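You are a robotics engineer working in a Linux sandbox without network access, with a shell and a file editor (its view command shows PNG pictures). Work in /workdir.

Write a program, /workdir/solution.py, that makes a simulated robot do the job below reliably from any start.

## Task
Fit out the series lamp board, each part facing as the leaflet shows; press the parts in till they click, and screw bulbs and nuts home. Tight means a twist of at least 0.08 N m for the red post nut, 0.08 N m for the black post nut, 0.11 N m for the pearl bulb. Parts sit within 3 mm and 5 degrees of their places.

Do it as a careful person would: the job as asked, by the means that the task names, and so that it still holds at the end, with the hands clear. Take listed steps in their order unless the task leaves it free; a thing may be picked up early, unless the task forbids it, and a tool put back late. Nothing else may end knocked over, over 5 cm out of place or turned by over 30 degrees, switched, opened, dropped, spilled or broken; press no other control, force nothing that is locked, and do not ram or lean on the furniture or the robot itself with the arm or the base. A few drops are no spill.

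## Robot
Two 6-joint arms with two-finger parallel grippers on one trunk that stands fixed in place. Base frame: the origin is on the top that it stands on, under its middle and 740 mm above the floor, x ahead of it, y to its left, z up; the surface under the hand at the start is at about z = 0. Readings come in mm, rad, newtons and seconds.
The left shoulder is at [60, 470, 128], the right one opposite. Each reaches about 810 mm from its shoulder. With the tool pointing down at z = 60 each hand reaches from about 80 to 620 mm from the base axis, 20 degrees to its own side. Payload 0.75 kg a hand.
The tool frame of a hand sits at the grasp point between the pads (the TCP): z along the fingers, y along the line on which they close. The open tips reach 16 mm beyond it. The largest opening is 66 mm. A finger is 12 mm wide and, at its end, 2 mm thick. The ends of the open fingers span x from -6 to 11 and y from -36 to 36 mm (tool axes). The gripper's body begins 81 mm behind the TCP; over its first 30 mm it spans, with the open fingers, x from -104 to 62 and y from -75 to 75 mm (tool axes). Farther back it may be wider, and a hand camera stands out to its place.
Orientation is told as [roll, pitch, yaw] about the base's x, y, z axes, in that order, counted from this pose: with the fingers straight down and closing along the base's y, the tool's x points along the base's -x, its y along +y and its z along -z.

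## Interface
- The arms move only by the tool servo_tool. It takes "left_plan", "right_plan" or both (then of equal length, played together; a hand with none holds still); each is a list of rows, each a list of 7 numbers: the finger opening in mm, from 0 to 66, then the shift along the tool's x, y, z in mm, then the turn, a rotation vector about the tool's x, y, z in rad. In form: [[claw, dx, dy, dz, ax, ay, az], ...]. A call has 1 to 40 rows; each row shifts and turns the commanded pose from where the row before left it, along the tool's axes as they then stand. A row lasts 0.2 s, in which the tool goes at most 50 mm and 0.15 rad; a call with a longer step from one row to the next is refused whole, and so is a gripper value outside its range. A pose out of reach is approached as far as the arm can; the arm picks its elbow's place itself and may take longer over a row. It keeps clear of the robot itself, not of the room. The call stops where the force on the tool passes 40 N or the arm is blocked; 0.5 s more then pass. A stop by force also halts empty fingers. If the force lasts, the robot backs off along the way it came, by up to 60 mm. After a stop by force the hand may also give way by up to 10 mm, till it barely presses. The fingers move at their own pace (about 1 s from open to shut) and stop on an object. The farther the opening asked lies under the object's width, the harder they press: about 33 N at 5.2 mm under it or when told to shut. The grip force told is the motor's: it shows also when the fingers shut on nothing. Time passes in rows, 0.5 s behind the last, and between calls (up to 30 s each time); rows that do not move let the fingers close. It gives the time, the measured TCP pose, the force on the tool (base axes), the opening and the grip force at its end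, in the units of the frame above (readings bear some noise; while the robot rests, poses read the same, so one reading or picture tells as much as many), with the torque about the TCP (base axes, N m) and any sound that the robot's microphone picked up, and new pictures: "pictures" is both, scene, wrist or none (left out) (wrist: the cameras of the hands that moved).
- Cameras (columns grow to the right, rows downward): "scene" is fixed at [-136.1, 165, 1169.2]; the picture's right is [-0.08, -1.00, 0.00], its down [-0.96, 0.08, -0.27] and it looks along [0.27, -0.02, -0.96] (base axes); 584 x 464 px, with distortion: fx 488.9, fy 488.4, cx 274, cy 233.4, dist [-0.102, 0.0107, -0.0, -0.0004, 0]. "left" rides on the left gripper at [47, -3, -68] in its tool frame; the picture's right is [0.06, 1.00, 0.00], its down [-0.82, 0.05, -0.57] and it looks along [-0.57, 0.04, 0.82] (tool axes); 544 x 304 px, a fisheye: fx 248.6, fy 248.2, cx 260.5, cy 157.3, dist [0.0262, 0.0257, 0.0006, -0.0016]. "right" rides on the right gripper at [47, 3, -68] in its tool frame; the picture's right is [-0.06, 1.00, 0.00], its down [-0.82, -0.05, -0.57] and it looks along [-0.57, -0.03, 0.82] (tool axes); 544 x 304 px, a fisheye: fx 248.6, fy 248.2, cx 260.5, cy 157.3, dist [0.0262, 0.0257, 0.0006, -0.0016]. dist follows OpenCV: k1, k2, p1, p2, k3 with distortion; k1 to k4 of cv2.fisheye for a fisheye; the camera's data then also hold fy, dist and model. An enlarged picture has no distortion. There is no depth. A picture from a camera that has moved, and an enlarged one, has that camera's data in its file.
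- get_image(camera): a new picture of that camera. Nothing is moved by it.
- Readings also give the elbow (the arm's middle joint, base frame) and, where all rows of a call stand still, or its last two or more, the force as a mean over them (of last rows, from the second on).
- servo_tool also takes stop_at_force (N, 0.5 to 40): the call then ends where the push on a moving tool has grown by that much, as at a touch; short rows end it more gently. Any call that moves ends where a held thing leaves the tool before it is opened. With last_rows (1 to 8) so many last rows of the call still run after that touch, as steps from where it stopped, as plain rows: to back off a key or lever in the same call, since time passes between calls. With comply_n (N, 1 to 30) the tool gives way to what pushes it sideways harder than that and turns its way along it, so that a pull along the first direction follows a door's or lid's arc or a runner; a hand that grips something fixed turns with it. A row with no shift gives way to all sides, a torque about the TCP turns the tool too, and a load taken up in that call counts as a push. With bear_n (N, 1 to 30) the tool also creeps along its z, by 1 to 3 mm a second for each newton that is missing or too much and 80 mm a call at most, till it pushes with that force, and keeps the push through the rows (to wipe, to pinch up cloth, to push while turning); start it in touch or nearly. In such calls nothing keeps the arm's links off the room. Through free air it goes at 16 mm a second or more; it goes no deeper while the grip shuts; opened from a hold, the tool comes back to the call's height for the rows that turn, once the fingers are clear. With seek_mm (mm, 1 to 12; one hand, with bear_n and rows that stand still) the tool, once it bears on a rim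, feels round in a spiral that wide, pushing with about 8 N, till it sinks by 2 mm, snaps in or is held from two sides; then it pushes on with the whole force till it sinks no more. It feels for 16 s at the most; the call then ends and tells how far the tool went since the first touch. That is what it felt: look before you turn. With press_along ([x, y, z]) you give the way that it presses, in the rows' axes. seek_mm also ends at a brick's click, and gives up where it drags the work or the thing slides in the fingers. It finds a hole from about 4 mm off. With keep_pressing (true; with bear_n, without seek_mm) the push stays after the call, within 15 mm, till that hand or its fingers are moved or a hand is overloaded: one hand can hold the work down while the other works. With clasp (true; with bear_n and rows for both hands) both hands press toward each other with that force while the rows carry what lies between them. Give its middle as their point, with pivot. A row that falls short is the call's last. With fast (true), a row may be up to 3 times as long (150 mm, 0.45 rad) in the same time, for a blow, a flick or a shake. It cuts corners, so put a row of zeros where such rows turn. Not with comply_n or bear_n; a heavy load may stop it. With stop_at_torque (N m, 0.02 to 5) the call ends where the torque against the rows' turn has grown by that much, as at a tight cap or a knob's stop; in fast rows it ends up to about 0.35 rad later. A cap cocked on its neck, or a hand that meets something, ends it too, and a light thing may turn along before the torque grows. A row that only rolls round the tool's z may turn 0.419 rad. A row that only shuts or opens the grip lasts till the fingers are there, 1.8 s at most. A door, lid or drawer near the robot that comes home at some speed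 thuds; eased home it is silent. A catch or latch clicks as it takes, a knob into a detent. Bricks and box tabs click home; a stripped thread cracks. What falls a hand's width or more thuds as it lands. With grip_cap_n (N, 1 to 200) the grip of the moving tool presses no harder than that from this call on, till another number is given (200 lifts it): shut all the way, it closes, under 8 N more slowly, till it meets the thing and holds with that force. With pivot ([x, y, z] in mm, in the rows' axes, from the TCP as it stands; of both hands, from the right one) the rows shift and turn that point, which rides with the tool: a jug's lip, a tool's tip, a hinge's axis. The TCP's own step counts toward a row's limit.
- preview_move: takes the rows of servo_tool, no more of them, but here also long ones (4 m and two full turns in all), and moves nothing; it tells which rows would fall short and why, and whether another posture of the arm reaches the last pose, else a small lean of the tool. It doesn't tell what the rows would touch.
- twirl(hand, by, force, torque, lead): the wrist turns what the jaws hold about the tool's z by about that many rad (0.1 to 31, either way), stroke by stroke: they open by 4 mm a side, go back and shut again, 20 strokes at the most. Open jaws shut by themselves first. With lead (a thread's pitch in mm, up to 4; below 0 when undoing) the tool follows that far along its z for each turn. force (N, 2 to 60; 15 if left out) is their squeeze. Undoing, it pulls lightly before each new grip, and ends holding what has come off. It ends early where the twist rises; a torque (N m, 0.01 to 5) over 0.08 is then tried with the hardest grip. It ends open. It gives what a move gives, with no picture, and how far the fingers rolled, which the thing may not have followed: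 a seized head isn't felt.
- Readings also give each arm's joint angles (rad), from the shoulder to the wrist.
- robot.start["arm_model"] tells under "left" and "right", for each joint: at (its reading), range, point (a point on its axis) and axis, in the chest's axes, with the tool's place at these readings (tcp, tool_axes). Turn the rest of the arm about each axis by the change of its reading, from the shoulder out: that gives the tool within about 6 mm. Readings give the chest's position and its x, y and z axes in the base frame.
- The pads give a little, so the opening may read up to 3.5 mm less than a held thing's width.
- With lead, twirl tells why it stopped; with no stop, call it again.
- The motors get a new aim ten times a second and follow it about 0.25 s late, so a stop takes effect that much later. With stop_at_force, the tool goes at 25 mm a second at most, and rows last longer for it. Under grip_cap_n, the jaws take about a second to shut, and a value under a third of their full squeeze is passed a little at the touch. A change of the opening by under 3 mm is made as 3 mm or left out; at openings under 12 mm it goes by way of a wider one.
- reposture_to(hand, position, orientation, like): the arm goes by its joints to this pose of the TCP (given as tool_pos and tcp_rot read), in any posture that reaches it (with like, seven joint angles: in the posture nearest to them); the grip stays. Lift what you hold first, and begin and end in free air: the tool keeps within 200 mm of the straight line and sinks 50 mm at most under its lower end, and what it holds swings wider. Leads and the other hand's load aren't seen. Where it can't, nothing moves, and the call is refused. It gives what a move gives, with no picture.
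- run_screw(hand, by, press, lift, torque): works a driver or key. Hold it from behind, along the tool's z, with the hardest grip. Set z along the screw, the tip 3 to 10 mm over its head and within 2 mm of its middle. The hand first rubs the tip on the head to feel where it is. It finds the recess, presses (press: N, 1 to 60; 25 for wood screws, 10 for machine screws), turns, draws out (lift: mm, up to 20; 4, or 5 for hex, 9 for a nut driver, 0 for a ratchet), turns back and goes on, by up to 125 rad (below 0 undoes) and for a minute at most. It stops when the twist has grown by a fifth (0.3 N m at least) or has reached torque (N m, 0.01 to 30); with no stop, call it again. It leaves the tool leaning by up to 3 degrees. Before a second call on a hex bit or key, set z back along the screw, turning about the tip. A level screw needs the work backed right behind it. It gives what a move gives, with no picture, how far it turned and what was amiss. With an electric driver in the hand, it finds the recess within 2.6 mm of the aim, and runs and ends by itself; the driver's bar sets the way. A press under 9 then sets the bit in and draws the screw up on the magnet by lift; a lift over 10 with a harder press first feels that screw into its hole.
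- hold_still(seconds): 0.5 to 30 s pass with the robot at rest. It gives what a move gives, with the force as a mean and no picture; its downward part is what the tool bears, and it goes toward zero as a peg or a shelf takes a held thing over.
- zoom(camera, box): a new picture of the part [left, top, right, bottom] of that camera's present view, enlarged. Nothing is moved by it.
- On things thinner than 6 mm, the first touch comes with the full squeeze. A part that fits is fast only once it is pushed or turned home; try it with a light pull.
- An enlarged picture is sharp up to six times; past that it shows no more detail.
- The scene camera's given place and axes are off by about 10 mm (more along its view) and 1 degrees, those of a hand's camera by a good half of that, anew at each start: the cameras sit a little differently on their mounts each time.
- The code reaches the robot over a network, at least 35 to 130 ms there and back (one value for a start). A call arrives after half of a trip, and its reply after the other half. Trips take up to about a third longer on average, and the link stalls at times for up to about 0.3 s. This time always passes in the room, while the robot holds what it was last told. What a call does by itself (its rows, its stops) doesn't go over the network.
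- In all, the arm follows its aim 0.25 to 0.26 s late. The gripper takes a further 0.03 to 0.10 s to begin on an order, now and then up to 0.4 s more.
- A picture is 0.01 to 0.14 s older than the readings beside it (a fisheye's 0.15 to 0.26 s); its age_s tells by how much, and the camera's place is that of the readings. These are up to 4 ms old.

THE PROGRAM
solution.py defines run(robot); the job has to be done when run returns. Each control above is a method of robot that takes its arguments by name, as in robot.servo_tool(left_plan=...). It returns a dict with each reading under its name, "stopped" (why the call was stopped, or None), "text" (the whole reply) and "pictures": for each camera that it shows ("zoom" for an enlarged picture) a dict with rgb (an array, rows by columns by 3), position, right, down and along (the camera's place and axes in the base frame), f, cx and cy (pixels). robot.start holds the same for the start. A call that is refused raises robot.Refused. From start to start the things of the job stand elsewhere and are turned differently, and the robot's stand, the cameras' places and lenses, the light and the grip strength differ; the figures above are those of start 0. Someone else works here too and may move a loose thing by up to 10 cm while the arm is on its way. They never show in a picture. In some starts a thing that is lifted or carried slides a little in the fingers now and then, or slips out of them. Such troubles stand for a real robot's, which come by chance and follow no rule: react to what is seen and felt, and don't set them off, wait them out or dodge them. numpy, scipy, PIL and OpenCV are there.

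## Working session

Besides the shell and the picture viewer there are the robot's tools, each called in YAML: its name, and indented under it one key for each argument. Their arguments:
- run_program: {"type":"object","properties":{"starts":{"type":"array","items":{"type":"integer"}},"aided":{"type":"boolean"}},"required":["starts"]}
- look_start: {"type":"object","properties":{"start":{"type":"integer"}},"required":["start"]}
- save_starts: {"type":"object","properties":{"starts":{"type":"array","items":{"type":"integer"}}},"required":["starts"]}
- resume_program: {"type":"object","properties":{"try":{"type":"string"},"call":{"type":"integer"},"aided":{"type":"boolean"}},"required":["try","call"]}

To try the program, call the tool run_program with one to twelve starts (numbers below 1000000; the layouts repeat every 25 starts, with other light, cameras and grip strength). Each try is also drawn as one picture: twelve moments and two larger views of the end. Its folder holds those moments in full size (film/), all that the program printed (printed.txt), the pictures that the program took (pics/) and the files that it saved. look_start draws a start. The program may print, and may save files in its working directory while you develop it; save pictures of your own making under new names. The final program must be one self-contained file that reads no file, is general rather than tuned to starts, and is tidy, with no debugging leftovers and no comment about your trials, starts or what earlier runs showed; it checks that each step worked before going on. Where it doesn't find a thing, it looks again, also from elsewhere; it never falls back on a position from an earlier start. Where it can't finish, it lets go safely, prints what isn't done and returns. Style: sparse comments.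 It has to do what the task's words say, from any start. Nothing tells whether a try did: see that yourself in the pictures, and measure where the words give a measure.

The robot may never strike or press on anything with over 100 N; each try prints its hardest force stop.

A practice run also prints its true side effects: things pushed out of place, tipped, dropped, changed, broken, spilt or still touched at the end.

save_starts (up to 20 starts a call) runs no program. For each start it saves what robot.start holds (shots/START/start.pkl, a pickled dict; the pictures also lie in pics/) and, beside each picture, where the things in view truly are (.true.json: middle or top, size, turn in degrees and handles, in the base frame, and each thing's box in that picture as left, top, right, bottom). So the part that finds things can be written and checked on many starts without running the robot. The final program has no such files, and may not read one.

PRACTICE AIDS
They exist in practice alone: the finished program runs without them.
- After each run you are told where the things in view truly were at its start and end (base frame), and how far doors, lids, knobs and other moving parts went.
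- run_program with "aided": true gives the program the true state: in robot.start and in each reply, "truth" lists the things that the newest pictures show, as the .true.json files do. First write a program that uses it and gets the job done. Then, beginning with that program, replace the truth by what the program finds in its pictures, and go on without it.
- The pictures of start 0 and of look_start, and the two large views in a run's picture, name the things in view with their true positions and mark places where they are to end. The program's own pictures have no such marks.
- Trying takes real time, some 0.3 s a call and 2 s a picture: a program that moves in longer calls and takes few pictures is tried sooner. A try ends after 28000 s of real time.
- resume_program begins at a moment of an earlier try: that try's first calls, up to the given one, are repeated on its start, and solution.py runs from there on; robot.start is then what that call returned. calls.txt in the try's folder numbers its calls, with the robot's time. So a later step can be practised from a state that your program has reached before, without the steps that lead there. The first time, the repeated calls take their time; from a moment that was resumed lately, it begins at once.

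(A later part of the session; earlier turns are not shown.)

```bash
cd /workdir; cat dev/e11.py; cat dev/hooks.py; cat dev/sum.sh
```

```text
ONLY=None
LIMIT=12
BLOBS=[]
class Abort(BaseException): pass
_dbg=dbg; _n=[0]
def dbg(*a):
    _dbg(*a)
    if a[0]=='  SETBACK':
        _n[0]+=1
        if _n[0]>=LIMIT: raise Abort()
    if a[0]=='  DEFEAT': print('defeat',a[1])
def run(robot):
    global ONLY
    j=None
    try:
        if BLOBS:
            _,blob,ONLY=min(BLOBS,key=lambda b:norm(np.array(b[0])-np.r_[robot.start['left_tool_pos'],robot.start['right_tool_pos']]))
            j=revive(robot,blob); ONLY=ONLY and eval(ONLY)
        else: j=Fitter(Counter(robot))
        j.work(); checkpoint(j,'end')
    except Abort: print('aborted')
    finally: print('setbacks',_n[0]); dump(j and j.robot)

import pickle as _pk, time as _tm, io as _io, base64 as _b64, zlib as _zl
LOG=[]; _OUT=[]; TRACK=[]; _T0=_tm.time(); CHECK={}
def dbg(*a):
    if isinstance(a[0],str) and a[0].strip()=='crossing' and a[3]>=20: return
    with np.printoptions(suppress=True,precision=2,linewidth=200): _OUT.append(' '.join(f'{v:.2f}' if isinstance(v,float) else str(v) for v in a))
def dbg_heard(r):
    if r.get('heard'): dbg('      HEARD',r['heard'],r['clock'])
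def deg(v): return np.asarray(v)*[1,1,1,57.3,57.3,57.3]
def said(r): return ' | '.join(l for l in r['text'].split('\n') if not l.startswith(('left_','right_','chest','truth')) and 'joints allow' not in l)[:220]
def track(a,start,way,heading,rest,n):
    TRACK.append(dict(side=a.name,start=start,prev=way[-2] if len(way)>1 else start,goal=way[-1],aim=a.chain.inverse(a.aim),q=a.q,heading=heading,rest=rest,n=n,miss=(a.tool-a.calibration.tool(way[-1]))[:3,3],claw=a.claw))
_vi=View.__init__
def _vi2(self,pic): _vi(self,pic); self.pic=pic
View.__init__=_vi2
def keep(tag,view,**kw): LOG.append(dict(tag=tag,pic=view.pic,**kw)); return len(LOG)-1
class Counter:
    def __init__(s,r,n=0): s._r=r; s.n=n; s.start=r.start; s.Refused=r.Refused; s.clock=0; s.wait=0
    def __getattr__(s,k):
        f=getattr(s._r,k)
        def g(**kw):
            s.n+=1; t=_tm.time()
            try: r=f(**kw)
            finally: s.wait+=_tm.time()-t
            s.clock=r.get('clock',s.clock); return r
        return g
def state_of(j):
    def lens(v): return {k:(np.zeros(x.shape,np.uint8) if k=='rgb' else x) for k,x in v.pic.items()}
    arms=[dict(side=a.name,lens=lens(a.lens),x=a.calibration.x,mount=a.calibration.told_mount,reply={k:v for k,v in a.reply.items() if k not in('pictures','truth')},
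        **{k:getattr(a,k) for k in ('claw','aim','heading','bias','moved','q','read','opening')}) for a in j.arms]
    r=j.room
    return dict(arms=arms,scene=lens(j.scene.lens),camera=j.scene.camera,board=r.board,leaflet=r.leaflet,things=[(t.kind.name,t.T,t.quality) for t in r.things],
        fitted=[(k.name,p) for k,p in r.fitted],working=j.working and j.working.name,n=j.robot.n)
def checkpoint(j,tag):
    if j.load is None: CHECK[j.robot.n]=_zl.compress(_pk.dumps(state_of(j)))
    dbg('==',tag,'call',j.robot.n,'clock',j.robot.clock)
def revive(robot,blob):
    d=_pk.loads(_zl.decompress(_b64.b64decode(blob))); NK={k.name:k for k in KINDS}; robot=Counter(robot,d['n'])
    j=Fitter.__new__(Fitter); j.robot=robot; j.load=j.sought=None; j.mistaken=[]; j.hints=[]; j.undone={}; j.has_bearings=True; j.arms=[]
    j.scene=Eye.__new__(Eye); j.scene.robot,j.scene.name,j.scene.lens,j.scene.camera=robot,'scene',View(d['scene']),d['camera']
    for e in d['arms']:
        a=Arm.__new__(Arm); a.robot,a.name,a.lens=robot,e['side'],View(e['lens']); a.chain=Chain(a.name); a.calibration=Calibration(a.chain,e['mount']); a.calibration.x=e['x']
        a.knows_fingers,a.clicked=True,False
        for k in ('claw','aim','heading','bias','moved','q','read','opening','reply'): setattr(a,k,e[k])
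        j.arms.append(a)
    r=j.room=Room(j.arms); r.board,r.leaflet=d['board'],d['leaflet']; r.things=[Thing(NK[k],T,q) for k,T,q in d['things']]
    for k,p in d['fitted']: r.add_fitted(NK[k],p)
    j.working=next((a for a in j.arms if a.name==d['working']),None)
    return j
def dump(robot=None):
    _pk.dump(LOG,open('log.pkl','wb')); _pk.dump(TRACK,open('track.pkl','wb')); _pk.dump(CHECK,open('check.pkl','wb')); open('dbg.txt','w').write('\n'.join(_OUT)+'\n')
    print('real',round(_tm.time()-_T0),'in calls',robot and round(robot.wait))
def dbg_peek(j,arm,site):
    if 'truth' not in j.robot.start: return
    r=j.robot.get_image(camera=arm.name); tr=r.get('truth'); tr=tr['things'] if isinstance(tr,dict) else tr
    n=keep('peek',View(r['pictures'][arm.name]),cam=arm.camera,site=site,op=arm.opening,mount=arm.calibration.mount(),board=j.room.board)
    dbg('        peek',n,'tq',arm.reply[arm.name+'_ft_torque'],'F',arm.reply[arm.name+'_force'],[(x['name'][:6],x['centre'],x['yaw'],x.get('tilt')) for x in tr if 'board' in x['name'] or 'bulb' in x['name'] and x['centre'][2]>50])
def dbg_look(eye):
    dbg('        look',keep('look',View(eye.robot.get_image(camera=eye.name)['pictures'][eye.name]),cam=eye.camera))

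def dbg_trace(e):
    import traceback
    return '' if isinstance(e,Setback) else 'ERROR '+traceback.format_exc()[-900:]
def dbg_checkpoint(j,tag): checkpoint(j,tag)
def dbg_wanted(j,kind,place):
    if ONLY and kind not in ONLY: return False
    checkpoint(j,f'{kind.name} {place}'); return True
#!/bin/bash
# dev/sum.sh RUNNO : one-screen digest of each try
for d in /workdir/runs/$1_start*; do echo "## $(basename $d) $(tail -1 $d/dbg.txt | cut -c1-50)"
awk '/^==/{p=$0; sub(/clock.*/,"",p)} /SETBACK|POPPED|DEFEAT|HALT|REGRIP|LOST|anew|crossing|refused|thud|crack/{print substr(p,4) ":" substr($0,1,130)} /snug/{s=s " " $2} /^==/{if(s!="")t=t " |" s; s=""} END{print "snug" t}' $d/dbg.txt | tr -s ' ' | uniq; done
```

run_program:
  starts: [6,8,9,11,13,14]

```text
start 6: the program ran to its end; ended at 1557 s after 796 calls; force stops 1, the hardest at 50 N; side effects: none; picture: runs/031_start6/film.png
truly, at the start (base frame, mm): series lamp board middle [264.0, -66.0, 38.0], turned 22.0 degrees; switch module middle [224.0, 313.0, 14.0], turned -174.0 degrees; switch module middle [36.0, 234.0, 14.0], turned 111.0 degrees; switch module middle [289.0, 169.0, 14.0], turned 28.0 degrees; pilot lamp module middle [219.0, 244.0, 13.0], turned -94.0 degrees; three-pin module middle [422.0, 199.0, 12.0], turned -84.0 degrees; cover plate middle [405.0, 346.0, 5.0], turned 91.0 degrees; round voltmeter middle [295.0, -496.0, 13.0], turned -152.0 degrees; square ammeter middle [249.0, -393.0, 13.0], turned 39.0 degrees; fuse carrier middle [558.0, 258.0, 15.0], turned 51.0 degrees; fuse carrier middle [193.0, 133.0, 15.0], turned -41.0 degrees; pointer knob middle [456.0, -513.0, 9.0], turned -103.0 degrees; red post nut middle [620.0, -347.0, 9.0], turned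 0.0 degrees; black post nut middle [169.0, -398.0, 9.0], turned 46.0 degrees; pearl bulb middle [491.0, -348.0, 38.0], turned -10.0 degrees; pearl bulb middle [297.0, -290.0, 38.0], turned 21.0 degrees
truly, at the end (base frame, mm): series lamp board middle [261.0, -69.0, 38.0], turned 22.0 degrees; switch module middle [185.0, -167.0, 51.0], turned 22.0 degrees; switch module middle [211.0, -156.0, 51.0], turned 22.0 degrees; switch module middle [159.0, -177.0, 51.0], turned 22.0 degrees; pilot lamp module middle [237.0, -146.0, 50.0], turned -158.0 degrees; three-pin module middle [273.0, -131.0, 49.0], turned 22.0 degrees; cover plate middle [222.0, -152.0, 53.0], turned 22.0 degrees; round voltmeter middle [301.0, 15.0, 49.0], turned 22.0 degrees; square ammeter middle [366.0, 41.0, 49.0], turned 22.0 degrees; fuse carrier middle [204.0, -88.0, 66.0], turned 22.0 degrees; fuse carrier middle [135.0, -116.0, 66.0], turned 21.0 degrees; pointer knob middle [278.0, -58.0, 57.0], turned 22.0 degrees; red post nut middle [339.0, -34.0, 62.0], turned 51.0 degrees; black post nut middle [390.0, -13.0, 62.0], turned 108.0 degrees; pearl bulb middle [108.0, -63.0, 94.0], turned -99.0 degrees; pearl bulb middle [238.0, -11.0, 94.0], turned -139.0 degrees
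setbacks 0
real 2253 in calls 2165

start 8: the program ran to its end; ended at 1211 s after 669 calls; force stops 0; side effects: none; picture: runs/031_start8/film.png
truly, at the start (base frame, mm): series lamp board middle [196.0, 53.0, 38.0], turned -93.0 degrees; switch module middle [464.0, 265.0, 14.0], turned 0.0 degrees; switch module middle [229.0, 271.0, 14.0], turned 99.0 degrees; switch module middle [244.0, 434.0, 14.0], turned 114.0 degrees; pilot lamp module middle [39.0, 314.0, 13.0], turned -159.0 degrees; three-pin module middle [459.0, 145.0, 12.0], turned -48.0 degrees; cover plate middle [377.0, 387.0, 5.0], turned -82.0 degrees; round voltmeter middle [424.0, 18.0, 13.0], turned 153.0 degrees; square ammeter middle [168.0, -358.0, 13.0], turned -93.0 degrees; fuse carrier middle [370.0, 124.0, 15.0], turned -73.0 degrees; fuse carrier middle [199.0, 365.0, 15.0], turned -123.0 degrees; pointer knob middle [219.0, -427.0, 9.0], turned 20.0 degrees; red post nut middle [200.0, -170.0, 9.0], turned -80.0 degrees; black post nut middle [326.0, -278.0, 9.0], turned -125.0 degrees; pearl bulb middle [368.0, -97.0, 38.0], turned -103.0 degrees; pearl bulb middle [504.0, -353.0, 38.0], turned -75.0 degrees
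truly, at the end (base frame, mm): series lamp board middle [194.0, 50.0, 38.0], turned -94.0 degrees; switch module middle [143.0, 189.0, 51.0], turned -94.0 degrees; switch module middle [138.0, 134.0, 51.0], turned -94.0 degrees; switch module middle [141.0, 161.0, 51.0], turned -94.0 degrees; pilot lamp module middle [136.0, 106.0, 50.0], turned 85.0 degrees; three-pin module middle [133.0, 67.0, 49.0], turned -94.0 degrees; cover plate middle [137.0, 123.0, 53.0], turned -94.0 degrees; round voltmeter middle [252.0, -22.0, 49.0], turned -94.0 degrees; square ammeter middle [247.0, -92.0, 49.0], turned -94.0 degrees; fuse carrier middle [208.0, 184.0, 66.0], turned -94.0 degrees; fuse carrier middle [203.0, 109.0, 66.0], turned -94.0 degrees; pointer knob middle [197.0, 30.0, 57.0], turned -94.0 degrees; red post nut middle [192.0, -35.0, 62.0], turned -108.0 degrees; black post nut middle [188.0, -90.0, 62.0], turned -103.0 degrees; pearl bulb middle [257.0, 46.0, 94.0], turned 94.0 degrees; pearl bulb middle [267.0, 185.0, 94.0], turned 140.0 degrees
setbacks 2
real 1778 in calls 1695

start 9: the program ran to its end; ended at 4246 s after 1380 calls; force stops 0; side effects: none; picture: runs/031_start9/film.png
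truly, at the start (base frame, mm): series lamp board middle [333.0, -45.0, 38.0], turned -86.0 degrees; switch module middle [190.0, 215.0, 14.0], turned 88.0 degrees; switch module middle [190.0, 443.0, 14.0], turned 93.0 degrees; switch module middle [124.0, 69.0, 14.0], turned 146.0 degrees; pilot lamp module middle [168.0, 284.0, 13.0], turned 90.0 degrees; three-pin module middle [538.0, 213.0, 12.0], turned -4.0 degrees; cover plate middle [391.0, 272.0, 5.0], turned -89.0 degrees; round voltmeter middle [158.0, -29.0, 13.0], turned 138.0 degrees; square ammeter middle [226.0, -355.0, 13.0], turned 132.0 degrees; fuse carrier middle [279.0, 239.0, 15.0], turned -153.0 degrees; fuse carrier middle [176.0, 336.0, 15.0], turned 156.0 degrees; pointer knob middle [70.0, -102.0, 9.0], turned -164.0 degrees; red post nut middle [290.0, -344.0, 9.0], turned 174.0 degrees; black post nut middle [488.0, -166.0, 9.0], turned 152.0 degrees; pearl bulb middle [342.0, -311.0, 38.0], turned 9.0 degrees; pearl bulb middle [490.0, -321.0, 38.0], turned 71.0 degrees
truly, at the end (base frame, mm): series lamp board middle [332.0, -45.0, 38.0], turned -87.0 degrees; switch module middle [264.0, 58.0, 51.0], turned -87.0 degrees; switch module middle [265.0, 30.0, 51.0], turned -87.0 degrees; switch module middle [262.0, 86.0, 51.0], turned -87.0 degrees; pilot lamp module middle [267.0, 2.0, 50.0], turned 93.0 degrees; three-pin module middle [269.0, -36.0, 49.0], turned -87.0 degrees; cover plate middle [266.0, 19.0, 53.0], turned -87.0 degrees; round voltmeter middle [399.0, -109.0, 49.0], turned -87.0 degrees; square ammeter middle [175.0, -405.0, 13.0], turned 138.0 degrees; fuse carrier middle [332.0, 15.0, 67.0], turned -87.0 degrees; fuse carrier middle [328.0, 90.0, 66.0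], turned 93.0 degrees; pointer knob middle [337.0, -65.0, 57.0], turned -88.0 degrees; red post nut middle [341.0, -129.0, 62.0], turned -172.0 degrees; black post nut middle [344.0, -184.0, 62.0], turned 50.0 degrees; pearl bulb middle [391.0, 29.0, 94.0], turned -121.0 degrees; pearl bulb middle [395.0, -41.0, 94.0], turned -72.0 degrees
defeat it is nowhere to be seen
defeat it is nowhere to be seen
Not done: the ammeter at (138, 63) on the board: it is nowhere to be seen.
setbacks 1
real 5045 in calls 4090

start 11: the program ran to its end; ended at 1311 s after 681 calls; force stops 0; side effects: none; picture: runs/031_start11/film.png
truly, at the start (base frame, mm): series lamp board middle [325.0, 40.0, 38.0], turned -90.0 degrees; switch module middle [73.0, 176.0, 14.0], turned -94.0 degrees; switch module middle [242.0, 504.0, 14.0], turned -26.0 degrees; switch module middle [230.0, 335.0, 14.0], turned 3.0 degrees; pilot lamp module middle [346.0, 505.0, 13.0], turned 92.0 degrees; three-pin module middle [298.0, 378.0, 12.0], turned -160.0 degrees; cover plate middle [448.0, 410.0, 5.0], turned 8.0 degrees; round voltmeter middle [262.0, -220.0, 13.0], turned 48.0 degrees; square ammeter middle [120.0, 38.0, 13.0], turned 96.0 degrees; fuse carrier middle [465.0, 171.0, 15.0], turned -45.0 degrees; fuse carrier middle [107.0, 104.0, 15.0], turned 76.0 degrees; pointer knob middle [304.0, -367.0, 9.0], turned -120.0 degrees; red post nut middle [334.0, -170.0, 9.0], turned 72.0 degrees; black post nut middle [257.0, -392.0, 9.0], turned 52.0 degrees; pearl bulb middle [600.0, -245.0, 38.0], turned 28.0 degrees; pearl bulb middle [246.0, -338.0, 38.0], turned -6.0 degrees
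truly, at the end (base frame, mm): series lamp board middle [326.0, 39.0, 38.0], turned -91.0 degrees; switch module middle [266.0, 119.0, 51.0], turned -91.0 degrees; pilot lamp module middle [265.0, 91.0, 50.0], turned 89.0 degrees; three-pin module middle [264.0, 52.0, 49.0], turned -91.0 degrees; cover plate middle [265.0, 108.0, 53.0], turned -91.0 degrees; round voltmeter middle [388.0, -29.0, 49.0], turned -91.0 degrees; square ammeter middle [387.0, -99.0, 49.0], turned -91.0 degrees; fuse carrier middle [331.0, 99.0, 66.0], turned -91.0 degrees; fuse carrier middle [332.0, 174.0, 66.0], turned 89.0 degrees; pointer knob middle [330.0, 19.0, 57.0], turned -91.0 degrees; red post nut middle [329.0, -46.0, 62.0], turned 49.0 degrees; black post nut middle [328.0, -101.0, 62.0], turned -5.0 degrees; pearl bulb middle [391.0, 179.0, 94.0], turned -56.0 degrees; pearl bulb middle [390.0, 109.0, 94.0], turned -118.0 degrees; pearl bulb middle [389.0, 39.0, 94.0], turned -44.0 degrees; nylon washer middle [295.0, -707.0, 18.0], turned 90.0 degrees
setbacks 2
real 1808 in calls 1718

start 13: the program ran to its end; ended at 1014 s after 594 calls; force stops 0; side effects: none; picture: runs/031_start13/film.png
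truly, at the start (base frame, mm): series lamp board middle [325.0, -60.0, 38.0], turned -90.0 degrees; switch module middle [143.0, -2.0, 14.0], turned -118.0 degrees; switch module middle [126.0, 143.0, 14.0], turned -175.0 degrees; switch module middle [285.0, 177.0, 14.0], turned 161.0 degrees; pilot lamp module middle [286.0, 403.0, 13.0], turned -97.0 degrees; three-pin module middle [474.0, -60.0, 12.0], turned 49.0 degrees; cover plate middle [480.0, 269.0, 5.0], turned -32.0 degrees; round voltmeter middle [310.0, -370.0, 13.0], turned 144.0 degrees; square ammeter middle [87.0, -148.0, 13.0], turned 147.0 degrees; fuse carrier middle [298.0, 469.0, 15.0], turned 64.0 degrees; fuse carrier middle [299.0, 317.0, 15.0], turned -21.0 degrees; pointer knob middle [528.0, -349.0, 9.0], turned -20.0 degrees; red post nut middle [117.0, -341.0, 9.0], turned 148.0 degrees; black post nut middle [173.0, -51.0, 9.0], turned 145.0 degrees; pearl bulb middle [192.0, -514.0, 38.0], turned 18.0 degrees; pearl bulb middle [347.0, -548.0, 38.0], turned -80.0 degrees
truly, at the end (base frame, mm): series lamp board middle [325.0, -59.0, 38.0], turned -90.0 degrees; switch module middle [263.0, 76.0, 51.0], turned -90.0 degrees; switch module middle [263.0, 48.0, 51.0], turned -90.0 degrees; switch module middle [264.0, 20.0, 51.0], turned -90.0 degrees; pilot lamp module middle [263.0, -8.0, 50.0], turned -90.0 degrees; three-pin module middle [263.0, -47.0, 49.0], turned -90.0 degrees; cover plate middle [263.0, 9.0, 53.0], turned -90.0 degrees; round voltmeter middle [388.0, -127.0, 49.0], turned -90.0 degrees; square ammeter middle [388.0, -197.0, 49.0], turned -90.0 degrees; fuse carrier middle [329.0, 0.0, 66.0], turned 90.0 degrees; fuse carrier middle [329.0, 75.0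, 66.0], turned -90.0 degrees; pointer knob middle [329.0, -79.0, 57.0], turned -90.0 degrees; red post nut middle [329.0, -144.0, 62.0], turned 113.0 degrees; black post nut middle [329.0, -199.0, 62.0], turned 104.0 degrees; pearl bulb middle [192.0, -514.0, 38.0], turned 18.0 degrees; pearl bulb middle [347.0, -548.0, 38.0], turned -80.0 degrees
aborted
setbacks 12
real 1491 in calls 1425

start 14: the program ran to its end; ended at 1324 s after 769 calls; force stops 0; side effects: none; picture: runs/031_start14/film.png
truly, at the start (base frame, mm): series lamp board middle [344.0, 24.0, 38.0], turned -90.0 degrees; switch module middle [242.0, 314.0, 14.0], turned -121.0 degrees; switch module middle [207.0, 9.0, 14.0], turned 5.0 degrees; switch module middle [482.0, 306.0, 14.0], turned 7.0 degrees; pilot lamp module middle [322.0, 253.0, 13.0], turned 149.0 degrees; three-pin module middle [381.0, 492.0, 12.0], turned -36.0 degrees; cover plate middle [406.0, 340.0, 5.0], turned -85.0 degrees; round voltmeter middle [220.0, -270.0, 13.0], turned -137.0 degrees; square ammeter middle [263.0, -485.0, 13.0], turned 134.0 degrees; fuse carrier middle [210.0, 252.0, 15.0], turned -58.0 degrees; fuse carrier middle [260.0, 416.0, 15.0], turned 79.0 degrees; pointer knob middle [602.0, -250.0, 9.0], turned 56.0 degrees; red post nut middle [238.0, -203.0, 9.0], turned -38.0 degrees; black post nut middle [487.0, -167.0, 9.0], turned 1.0 degrees; pearl bulb middle [152.0, -140.0, 38.0], turned -12.0 degrees; pearl bulb middle [505.0, -364.0, 38.0], turned 90.0 degrees
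truly, at the end (base frame, mm): series lamp board middle [345.0, 23.0, 38.0], turned -91.0 degrees; switch module middle [285.0, 159.0, 51.0], turned -91.0 degrees; switch module middle [284.0, 103.0, 51.0], turned -91.0 degrees; switch module middle [285.0, 131.0, 51.0], turned -90.0 degrees; pilot lamp module middle [284.0, 75.0, 50.0], turned 90.0 degrees; three-pin module middle [283.0, 36.0, 49.0], turned -91.0 degrees; cover plate middle [284.0, 92.0, 53.0], turned -91.0 degrees; round voltmeter middle [407.0, -46.0, 49.0], turned -91.0 degrees; square ammeter middle [406.0, -116.0, 49.0], turned -91.0 degrees; fuse carrier middle [351.0, 158.0, 66.0], turned -91.0 degrees; fuse carrier middle [350.0, 83.0, 66.0], turned 89.0 degrees; pointer knob middle [349.0, 3.0, 57.0], turned -93.0 degrees; red post nut middle [348.0, -62.0, 62.0], turned -51.0 degrees; black post nut middle [347.0, -117.0, 62.0], turned 77.0 degrees; pearl bulb middle [409.0, 92.0, 94.0], turned 176.0 degrees; pearl bulb middle [408.0, 22.0, 94.0], turned 119.0 degrees
setbacks 11
real 1871 in calls 1808
```

```bash
cd /workdir && cat src/a_head.py src/g_arm.py
```

```text
"""Fits out the series lamp board, guided by edge models of its parts in the camera pictures."""
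import re
from contextlib import suppress
from functools import lru_cache
from itertools import product

import cv2
import numpy as np
from scipy import ndimage
from scipy.spatial import ConvexHull
from scipy.spatial.transform import Rotation

# Lengths are in mm, angles in rad, poses are 4 x 4 matrices.

UP = np.array([0.0, 0.0, 1.0])
DOWN_AXES = np.diag([-1.0, 1.0, -1.0])


def pose(p=(0, 0, 0), rot=None):
    T = np.eye(4)
    T[:3, 3] = p
    if rot is not None:
        T[:3, :3] = rot
    return T


def turn(w):
    return cv2.Rodrigues(np.asarray(w, float))[0]


def rotvec(rot):
    return Rotation.from_matrix(rot[:3, :3]).as_rotvec()


def flat(x, y, yaw=0.0, z=0.0):
    return pose((x, y, z), turn((0, 0, yaw)))


def shift(x=0.0, y=0.0, z=0.0):
    return pose((x, y, z))


def twist(v):
    return pose(v[:3], turn(v[3:6]))


def untwist(T):
    return np.r_[T[:3, 3], rotvec(T)]


def inv(T):
    return pose(-T[:3, :3].T @ T[:3, 3], T[:3, :3].T)


def apply(T, points):
    return np.asarray(points, float) @ T[:3, :3].T + T[:3, 3]


def unit(v):
    return v / np.maximum(np.linalg.norm(v, axis=-1, keepdims=True), 1e-12)


def norm(v):
    return float(np.linalg.norm(v))


def wrap(a, period=2 * np.pi):
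    return (a + period / 2) % period - period / 2


def yaw_of(T):
    return float(np.arctan2(T[1, 0], T[0, 0]))


def levelled(T, z=None):
    return flat(*T[:2, 3], yaw_of(T), T[2, 3] if z is None else z)


def tilt_of(T):
    return float(np.arccos(np.clip(abs(T[2, 2]), 0, 1)))


# ---------------------------------------------------------------- moving an arm

TIP = np.array([0.0, 0.0, 16.0])
FULL_STRETCH = 602.0
ROLL_FRICTION = 0.04


class Setback(Exception):
    """A step didn't work and has to be begun anew."""


class Defeat(Exception):
    """A step can't be done."""


def upright(p, yaw):
    """The tool pointing down at p; at yaw 0 its camera is on the robot's side."""
    return pose(p, turn((0, 0, yaw)) @ DOWN_AXES)


def rolled_like(T, other):
    return T @ flat(0, 0, yaw_of(inv(T) @ other))


def between(A, B, t):
    return pose(A[:3, 3] + t * (B[:3, 3] - A[:3, 3]), A[:3, :3] @ turn(t * rotvec(inv(A) @ B)))


class Eye:
    """A camera whose place in the room is `self.camera`."""

    def __init__(self, robot, name):
        self.robot, self.name = robot, name
        self.lens = View(robot.start["pictures"][name])

    def look(self, points=None, widest=150):
        """A new picture, enlarged round the given points of the room."""
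        if points is None:
            reply = self.robot.get_image(camera=self.name)
        else:
            uv = self.lens.project(apply(inv(self.camera), points))
            lo, hi = np.maximum(uv.min(0), 0), np.minimum(uv.max(0), self.lens.size)
            half = float(np.clip((hi - lo).max() / 2, 45, widest))
            middle = np.clip((lo + hi) / 2, half, self.lens.size - half)
            reply = self.robot.zoom(camera=self.name, box=[int(v) for v in np.r_[middle - half, middle + half]])
        return View(next(iter(reply["pictures"].values())))

    def in_the_way(self):
        return []


class Arm(Eye):
    """Poses given to an arm are true ones. Its commands lead each joint by what friction and weight take."""

    def __init__(self, robot, side):
        super().__init__(robot, side)
        self.chain, self.clicked = Chain(side), False
        self.take(robot.start)
        self.calibration = Calibration(self.chain, inv(self.read) @ self.lens.told)
        self.claw, self.aim, self.knows_fingers = 66.0, None, False
        self.sight_fingers(self.lens)

    def take(self, reply):
        self.reply = reply
        rot = Rotation.from_euler("xyz", reply[self.name + "_tcp_rot"]).as_matrix() @ DOWN_AXES
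        self.read = pose(reply[self.name + "_tool_pos"], rot)
        self.q = self.chain.inverse(self.read)
        self.opening = reply[self.name + "_opening"]
        for sound in re.findall("snap|click|pop", str(reply.get("heard"))):
            self.clicked = sound != "pop"
        dbg_heard(reply)

    def rest_at(self, aim):
        self.aim, self.heading, self.bias, self.moved = aim, np.zeros(6), np.zeros(6), np.zeros(6, bool)

    def relax(self):
        """Commands the very pose that is read, so that the arm stops pushing."""
        position, orientation, like = (self.reply[self.name + key] for key in ("_tool_pos", "_tcp_rot", "_joint angles"))
        self.rest_at(self.read)
        try:
            self.take(self.robot.reposture_to(hand=self.name, position=position, orientation=orientation, like=like))
        except self.robot.Refused as refusal:
            dbg("      relax refused", refusal)

    @property
    def tool(self):
        return self.calibration.tool(self.q)

    @property
    def camera(self):
        return self.tool @ self.calibration.mount()

    @property
    def shoulder(self):
        return apply(self.calibration.base(), self.chain.shoulder)

    def stretch(self, T):
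        """The wrist's distance from the shoulder."""
        return norm(apply(T, -HAND * UP) - self.shoulder)

    def within_reach(self, T, limit=FULL_STRETCH):
        """T, leaning about the fingertips as far as the arm's length asks for."""
        tip = apply(T, TIP)
        axis = unit(np.cross(tip - self.shoulder, UP))
        for _ in range(6):
            excess = self.stretch(T) - limit
            if excess < 0.2:
                break
            T = pose(tip) @ pose(rot=turn(axis * min(excess / 190, 0.2))) @ pose(-tip) @ T
        return T

    def joints(self, T):
        return self.calibration.joints(self.within_reach(T))

    def near_foot(self, T):
        return norm((T[:3, 3] - self.shoulder)[:2]) < 175

    def raised(self, T, height):
        """T, higher by so much: straight up, but along the fingers near the arm's own foot."""
        return shift(*height * (T[:3, 2] / T[2, 2] if self.near_foot(T) else UP)) @ T

    def friction(self, q):
        """How far each joint trails a command that moves on, and how far its load bends it."""
        load = gravity_torques(self.chain.frames(q))
        band = np.array([0.003, 0.0065 + 0.0019 * abs(load[0]), 0.0075, 0.003, 0.003, 0.003])
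        return band, np.r_[0, 0.0028 * load[0], 0.0015 * load[1], 0, 0, 0]

    def rows(self, start, poses, longest=(48.0, 0.145)):
        rows = []
        for goal in poses:
            step = untwist(inv(start) @ goal)
            n = int(max(norm(step[:3]) / longest[0], norm(step[3:]) / longest[1])) + 1
            way = [between(start, goal, i / n) for i in range(n + 1)]
            rows += [[self.claw] + untwist(inv(a) @ b).tolist() for a, b in zip(way, way[1:])]
            start = goal
        return rows

    def still(self, count):
        return [[self.claw, 0, 0, 0, 0, 0, 0]] * count

    def call(self, rows, **options):
        self.take(self.robot.servo_tool(**{self.name + "_plan": rows}, **options))
        return self.reply

    def follow(self, way, rest=1, takeup=1.0):
        """Goes through the joint angles in `way`, taking up each joint's slack where it turns round."""
        if self.aim is None:
            self.relax()
        start = at = self.q
        band, sag = self.friction(start)
        lead = self.chain.inverse(self.aim) - start + sag
        heading = np.where(self.moved, self.heading, np.clip((lead - self.bias) / band, -1, 1))
        bias, commands = lead - heading * band, []
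        for q in way:
            pull = np.clip((q - at) / 0.002, -1, 1)
            heading = heading + takeup * np.abs(pull) * (np.sign(pull) - heading)
            bias = bias * np.exp(-np.abs(q - at).max() / 0.3)
            band, sag = self.friction(q)
            commands.append(self.chain.forward(q + heading * band - sag + bias))
            at = q
        rows = self.rows(self.aim, commands) + self.still(rest)
        self.aim = commands[-1]
        for i in range(0, len(rows), 40):
            reply = self.call(rows[i:i + 40])
            if reply["stopped"] or "out of reach" in reply["text"]:
                dbg("      HALT", said(reply))
                self.relax()
                if reply["stopped"]:
                    raise Setback(reply["stopped"])
                return
        self.heading, self.bias, self.moved = heading, bias, np.abs(self.q - start) > 0.008
        track(self, start, way, heading, rest, len(rows))

    def line(self, T, step=30.0, start=None):
        start = self.tool if start is None else start
        d = untwist(inv(start) @ T)
        n = int(max(norm(d[:3]) / step, norm(d[3:]) / 0.12)) + 1
        return [self.joints(between(start, T, (i + 1) / n)) for i in range(n)]

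    def move(self, T, step=30.0, rest=1):
        self.follow(self.line(T, step), rest)

    def miss(self, T, point=TIP, askance=0.018):
        """How far the tool's `point` is from where it would be with the tool at T, and whether the tool is askew."""
        T, tool = self.within_reach(T), self.tool
        return apply(T, point) - apply(tool, point), norm(rotvec(inv(T) @ tool)) > askance

    def settle(self, T, tolerance, height, tries, *aim):
        """Nudges the tool to T; gives the miss."""
        for k in range(tries + 1):
            miss, askew = self.miss(T, *aim)
            if k == tries or (norm(miss[:2]) < tolerance and abs(miss[2]) < height and not askew):
                dbg("      settled", k, miss)
                return miss
            self.follow([self.joints(T if askew else shift(*miss) @ self.tool)], takeup=0.6)

    def lower(self, T, beyond, *aim):
        """Goes down to T in short steps, each mending the miss of the last, and on `beyond` unless it is borne."""
        step, stuck, T = 2.8, 0, shift(z=-beyond) @ T
        miss, askew = self.miss(T, *aim)
        while miss[2] < -1.2 and stuck < (2 if miss[2] > -beyond - 2.5 else 5):
            before, rest = miss[2], shift(z=max(-miss[2] - step, 0))
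            self.follow([self.joints(rest @ (T if askew else shift(*miss) @ self.tool))], takeup=0.6)
            miss, askew = self.miss(T, *aim)
            stuck = stuck + 1 if miss[2] - before < 0.7 else 0
            dbg("        lower", miss, askew)

    def can_go(self, *poses):
        """Asks the robot whether the arm gets through these poses without meeting itself."""
        if self.aim is None:
            self.relax()
        q, way = self.chain.inverse(self.aim), []
        for T in poses:
            goal = self.joints(T)
            n = int(np.abs(goal - q).max() / 0.6) + 1
            way += [self.chain.forward(q + (goal - q) * (i + 1) / n) for i in range(n)]
            q = goal
        try:
            reply = self.robot.preview_move(**{self.name + "_plan": self.rows(self.aim, way, (1000.0, 3.0))})
        except self.robot.Refused:
            return True
        dbg("      preview", reply["text"][:150])
        return "meet" not in reply["text"]

    def grip(self, opening):
        self.claw = float(np.clip(opening, 0, 66))
        self.call(self.still(1))

    def bear(self, force, rows=8, **options):
        """Presses straight down."""
        self.aim = None
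        reply = self.call(self.still(rows), bear_n=force, press_along=(-self.tool[2, :3]).tolist(), **options)
        dbg("      bear", force, reply[self.name + "_force"], said(reply))

    @property
    def roll(self):
        """The last joint's angle, clockwise as the hand looks."""
        return self.chain.sign * self.q[5]

    def spin(self, angle, step=0.41, T=None, lead=0.0, rest=0, **options):
        """Rolls the hand on a thread of pitch `lead`; with T, it first floats there amid the joints' slack."""
        rows, n = [], int(abs(angle) / step) + 1
        if T is not None:
            q = np.r_[self.joints(T)[:5], self.chain.inverse(self.aim)[5]]
            goal = self.chain.forward(q - self.friction(q)[1])
            rows = self.rows(self.aim, [goal])
            self.rest_at(goal)
        roll = np.array([0, 0, lead / (2 * np.pi), 0, 0, 1]) * angle
        reply = self.call(rows + [[self.claw] + (roll / n).tolist()] * n + self.still(rest), **options)
        self.rest_at(self.aim @ twist(roll))
        if reply["stopped"]:
            self.relax()
        return reply

    def sight_fingers(self, view):
        """Learns the camera's place on the hand from the fingers in a picture."""
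        (fingers, T), = self.in_the_way()
        fit = max((find_pose(view, fingers, shift(z=depth) @ T, np.array([4] * 3 + [0.005] * 3), 28, about=TIP)
                   for depth in (0, -7, 7, -14, 14)), key=lambda fit: fit.score)
        dbg("fingers", fit.score, deg(untwist(inv(T) @ fit.T)))
        if fit.score > 0.72:
            self.calibration.add(None, np.eye(4), fit, TIP, [0.3, 0.15, 0.3, 0.01, 0.005, 0.005])
            self.knows_fingers = True

    def look(self, points=None, widest=150):
        view = super().look(points, widest)
        self.q = self.chain.inverse(view.told @ inv(self.calibration.told_mount))
        return view

    def in_the_way(self):
        return [(Shape(finger_solids(self.opening), 0.7), inv(self.calibration.mount()))]
```

```bash
cd /workdir && dev/sum.sh 031 | cut -c1-200
```

```text
## 031_start11 == end call 681 clock 1310.70
knob (20, 4) call 265 : SETBACK it isn't where it was 
bulb (-140, 63) call 544 : REGRIP 39.40
snug | 0.16 -0.03 -0.02 0.00 0.08 0.03 0.09 0.09 0.10 0.13 0.12 0.13 0.14 0.14 0.18 0.17 | 0.37 | 0.37 | 0.33 | 0.48
## 031_start13   SETBACK the fingers didn't close on it squarely 
bulb (-70, 63) call 467 : SETBACK the fingers didn't close on it squarely 
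snug | 0.25 0.30 | 0.25 0.23
## 031_start14 == end call 769 clock 1323.70
knob (20, 4) call 239 : REGRIP 24.80
bulb (0, 63) call 588 : SETBACK the fingers didn't close on it squarely 
bulb (0, 63) call 588 : REGRIP 37.00
snug | 0.07 0.07 0.04 0.15 0.12 0.14 0.08 0.17 0.21 | 0.28 0.29 | 0.30 | 0.34 | 0.33
## 031_start6 == end call 796 clock 1556.80
three-pin module (-12, -62) call 230 : REGRIP 38.60
cover plate (-68, -62) call 286 : REGRIP 56.90
snug | 0.14 0.09 0.13 0.14 0.17 0.18 0.28 | 0.10 0.13 0.15 0.16 0.12 0.12 0.15 0.08 0.15 0.22 | 0.26 0.52 | 0.14 0.38 | -0.01 0.00 0.03 0.02 -0.01 0.00 -0.00 -0.03 -0.03 -0.04 -0.01 -0.02 -0.07 -0.00 
## 031_start8 == end call 669 clock 1210.50
knob (20, 4) call 283 : SETBACK it has been moved 
knob (20, 4) call 283 : SETBACK it isn't where it was 
snug | 0.15 0.21 0.24 | 0.16 0.21 | 0.31 | 0.41 | 0.19 0.23 0.37
## 031_start9 == end call 1380 clock 4245.60
ammeter (138, 63) call 248 : HALT clock: 446.5 | stopped in row 6 (right hand): the held thing left the tool; the commanded pose is now the measured one
ammeter (138, 63) call 248 : SETBACK stopped in row 6 (right hand): the held thing left the tool; the commanded pose is now the measured one 
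ammeter (138, 63) call 248 : LOST at [ 227.98 -353. 97.26] 257
ammeter (138, 63) call 248 : DEFEAT it is nowhere to be seen
ammeter (138, 63) call 1082 : DEFEAT it is nowhere to be seen
snug | 0.10 0.12 0.18 0.09 -0.04 | 0.14 0.11 0.12 0.15 0.13 0.13 0.24 | 0.35 | 0.28 0.82 | 0.35
```

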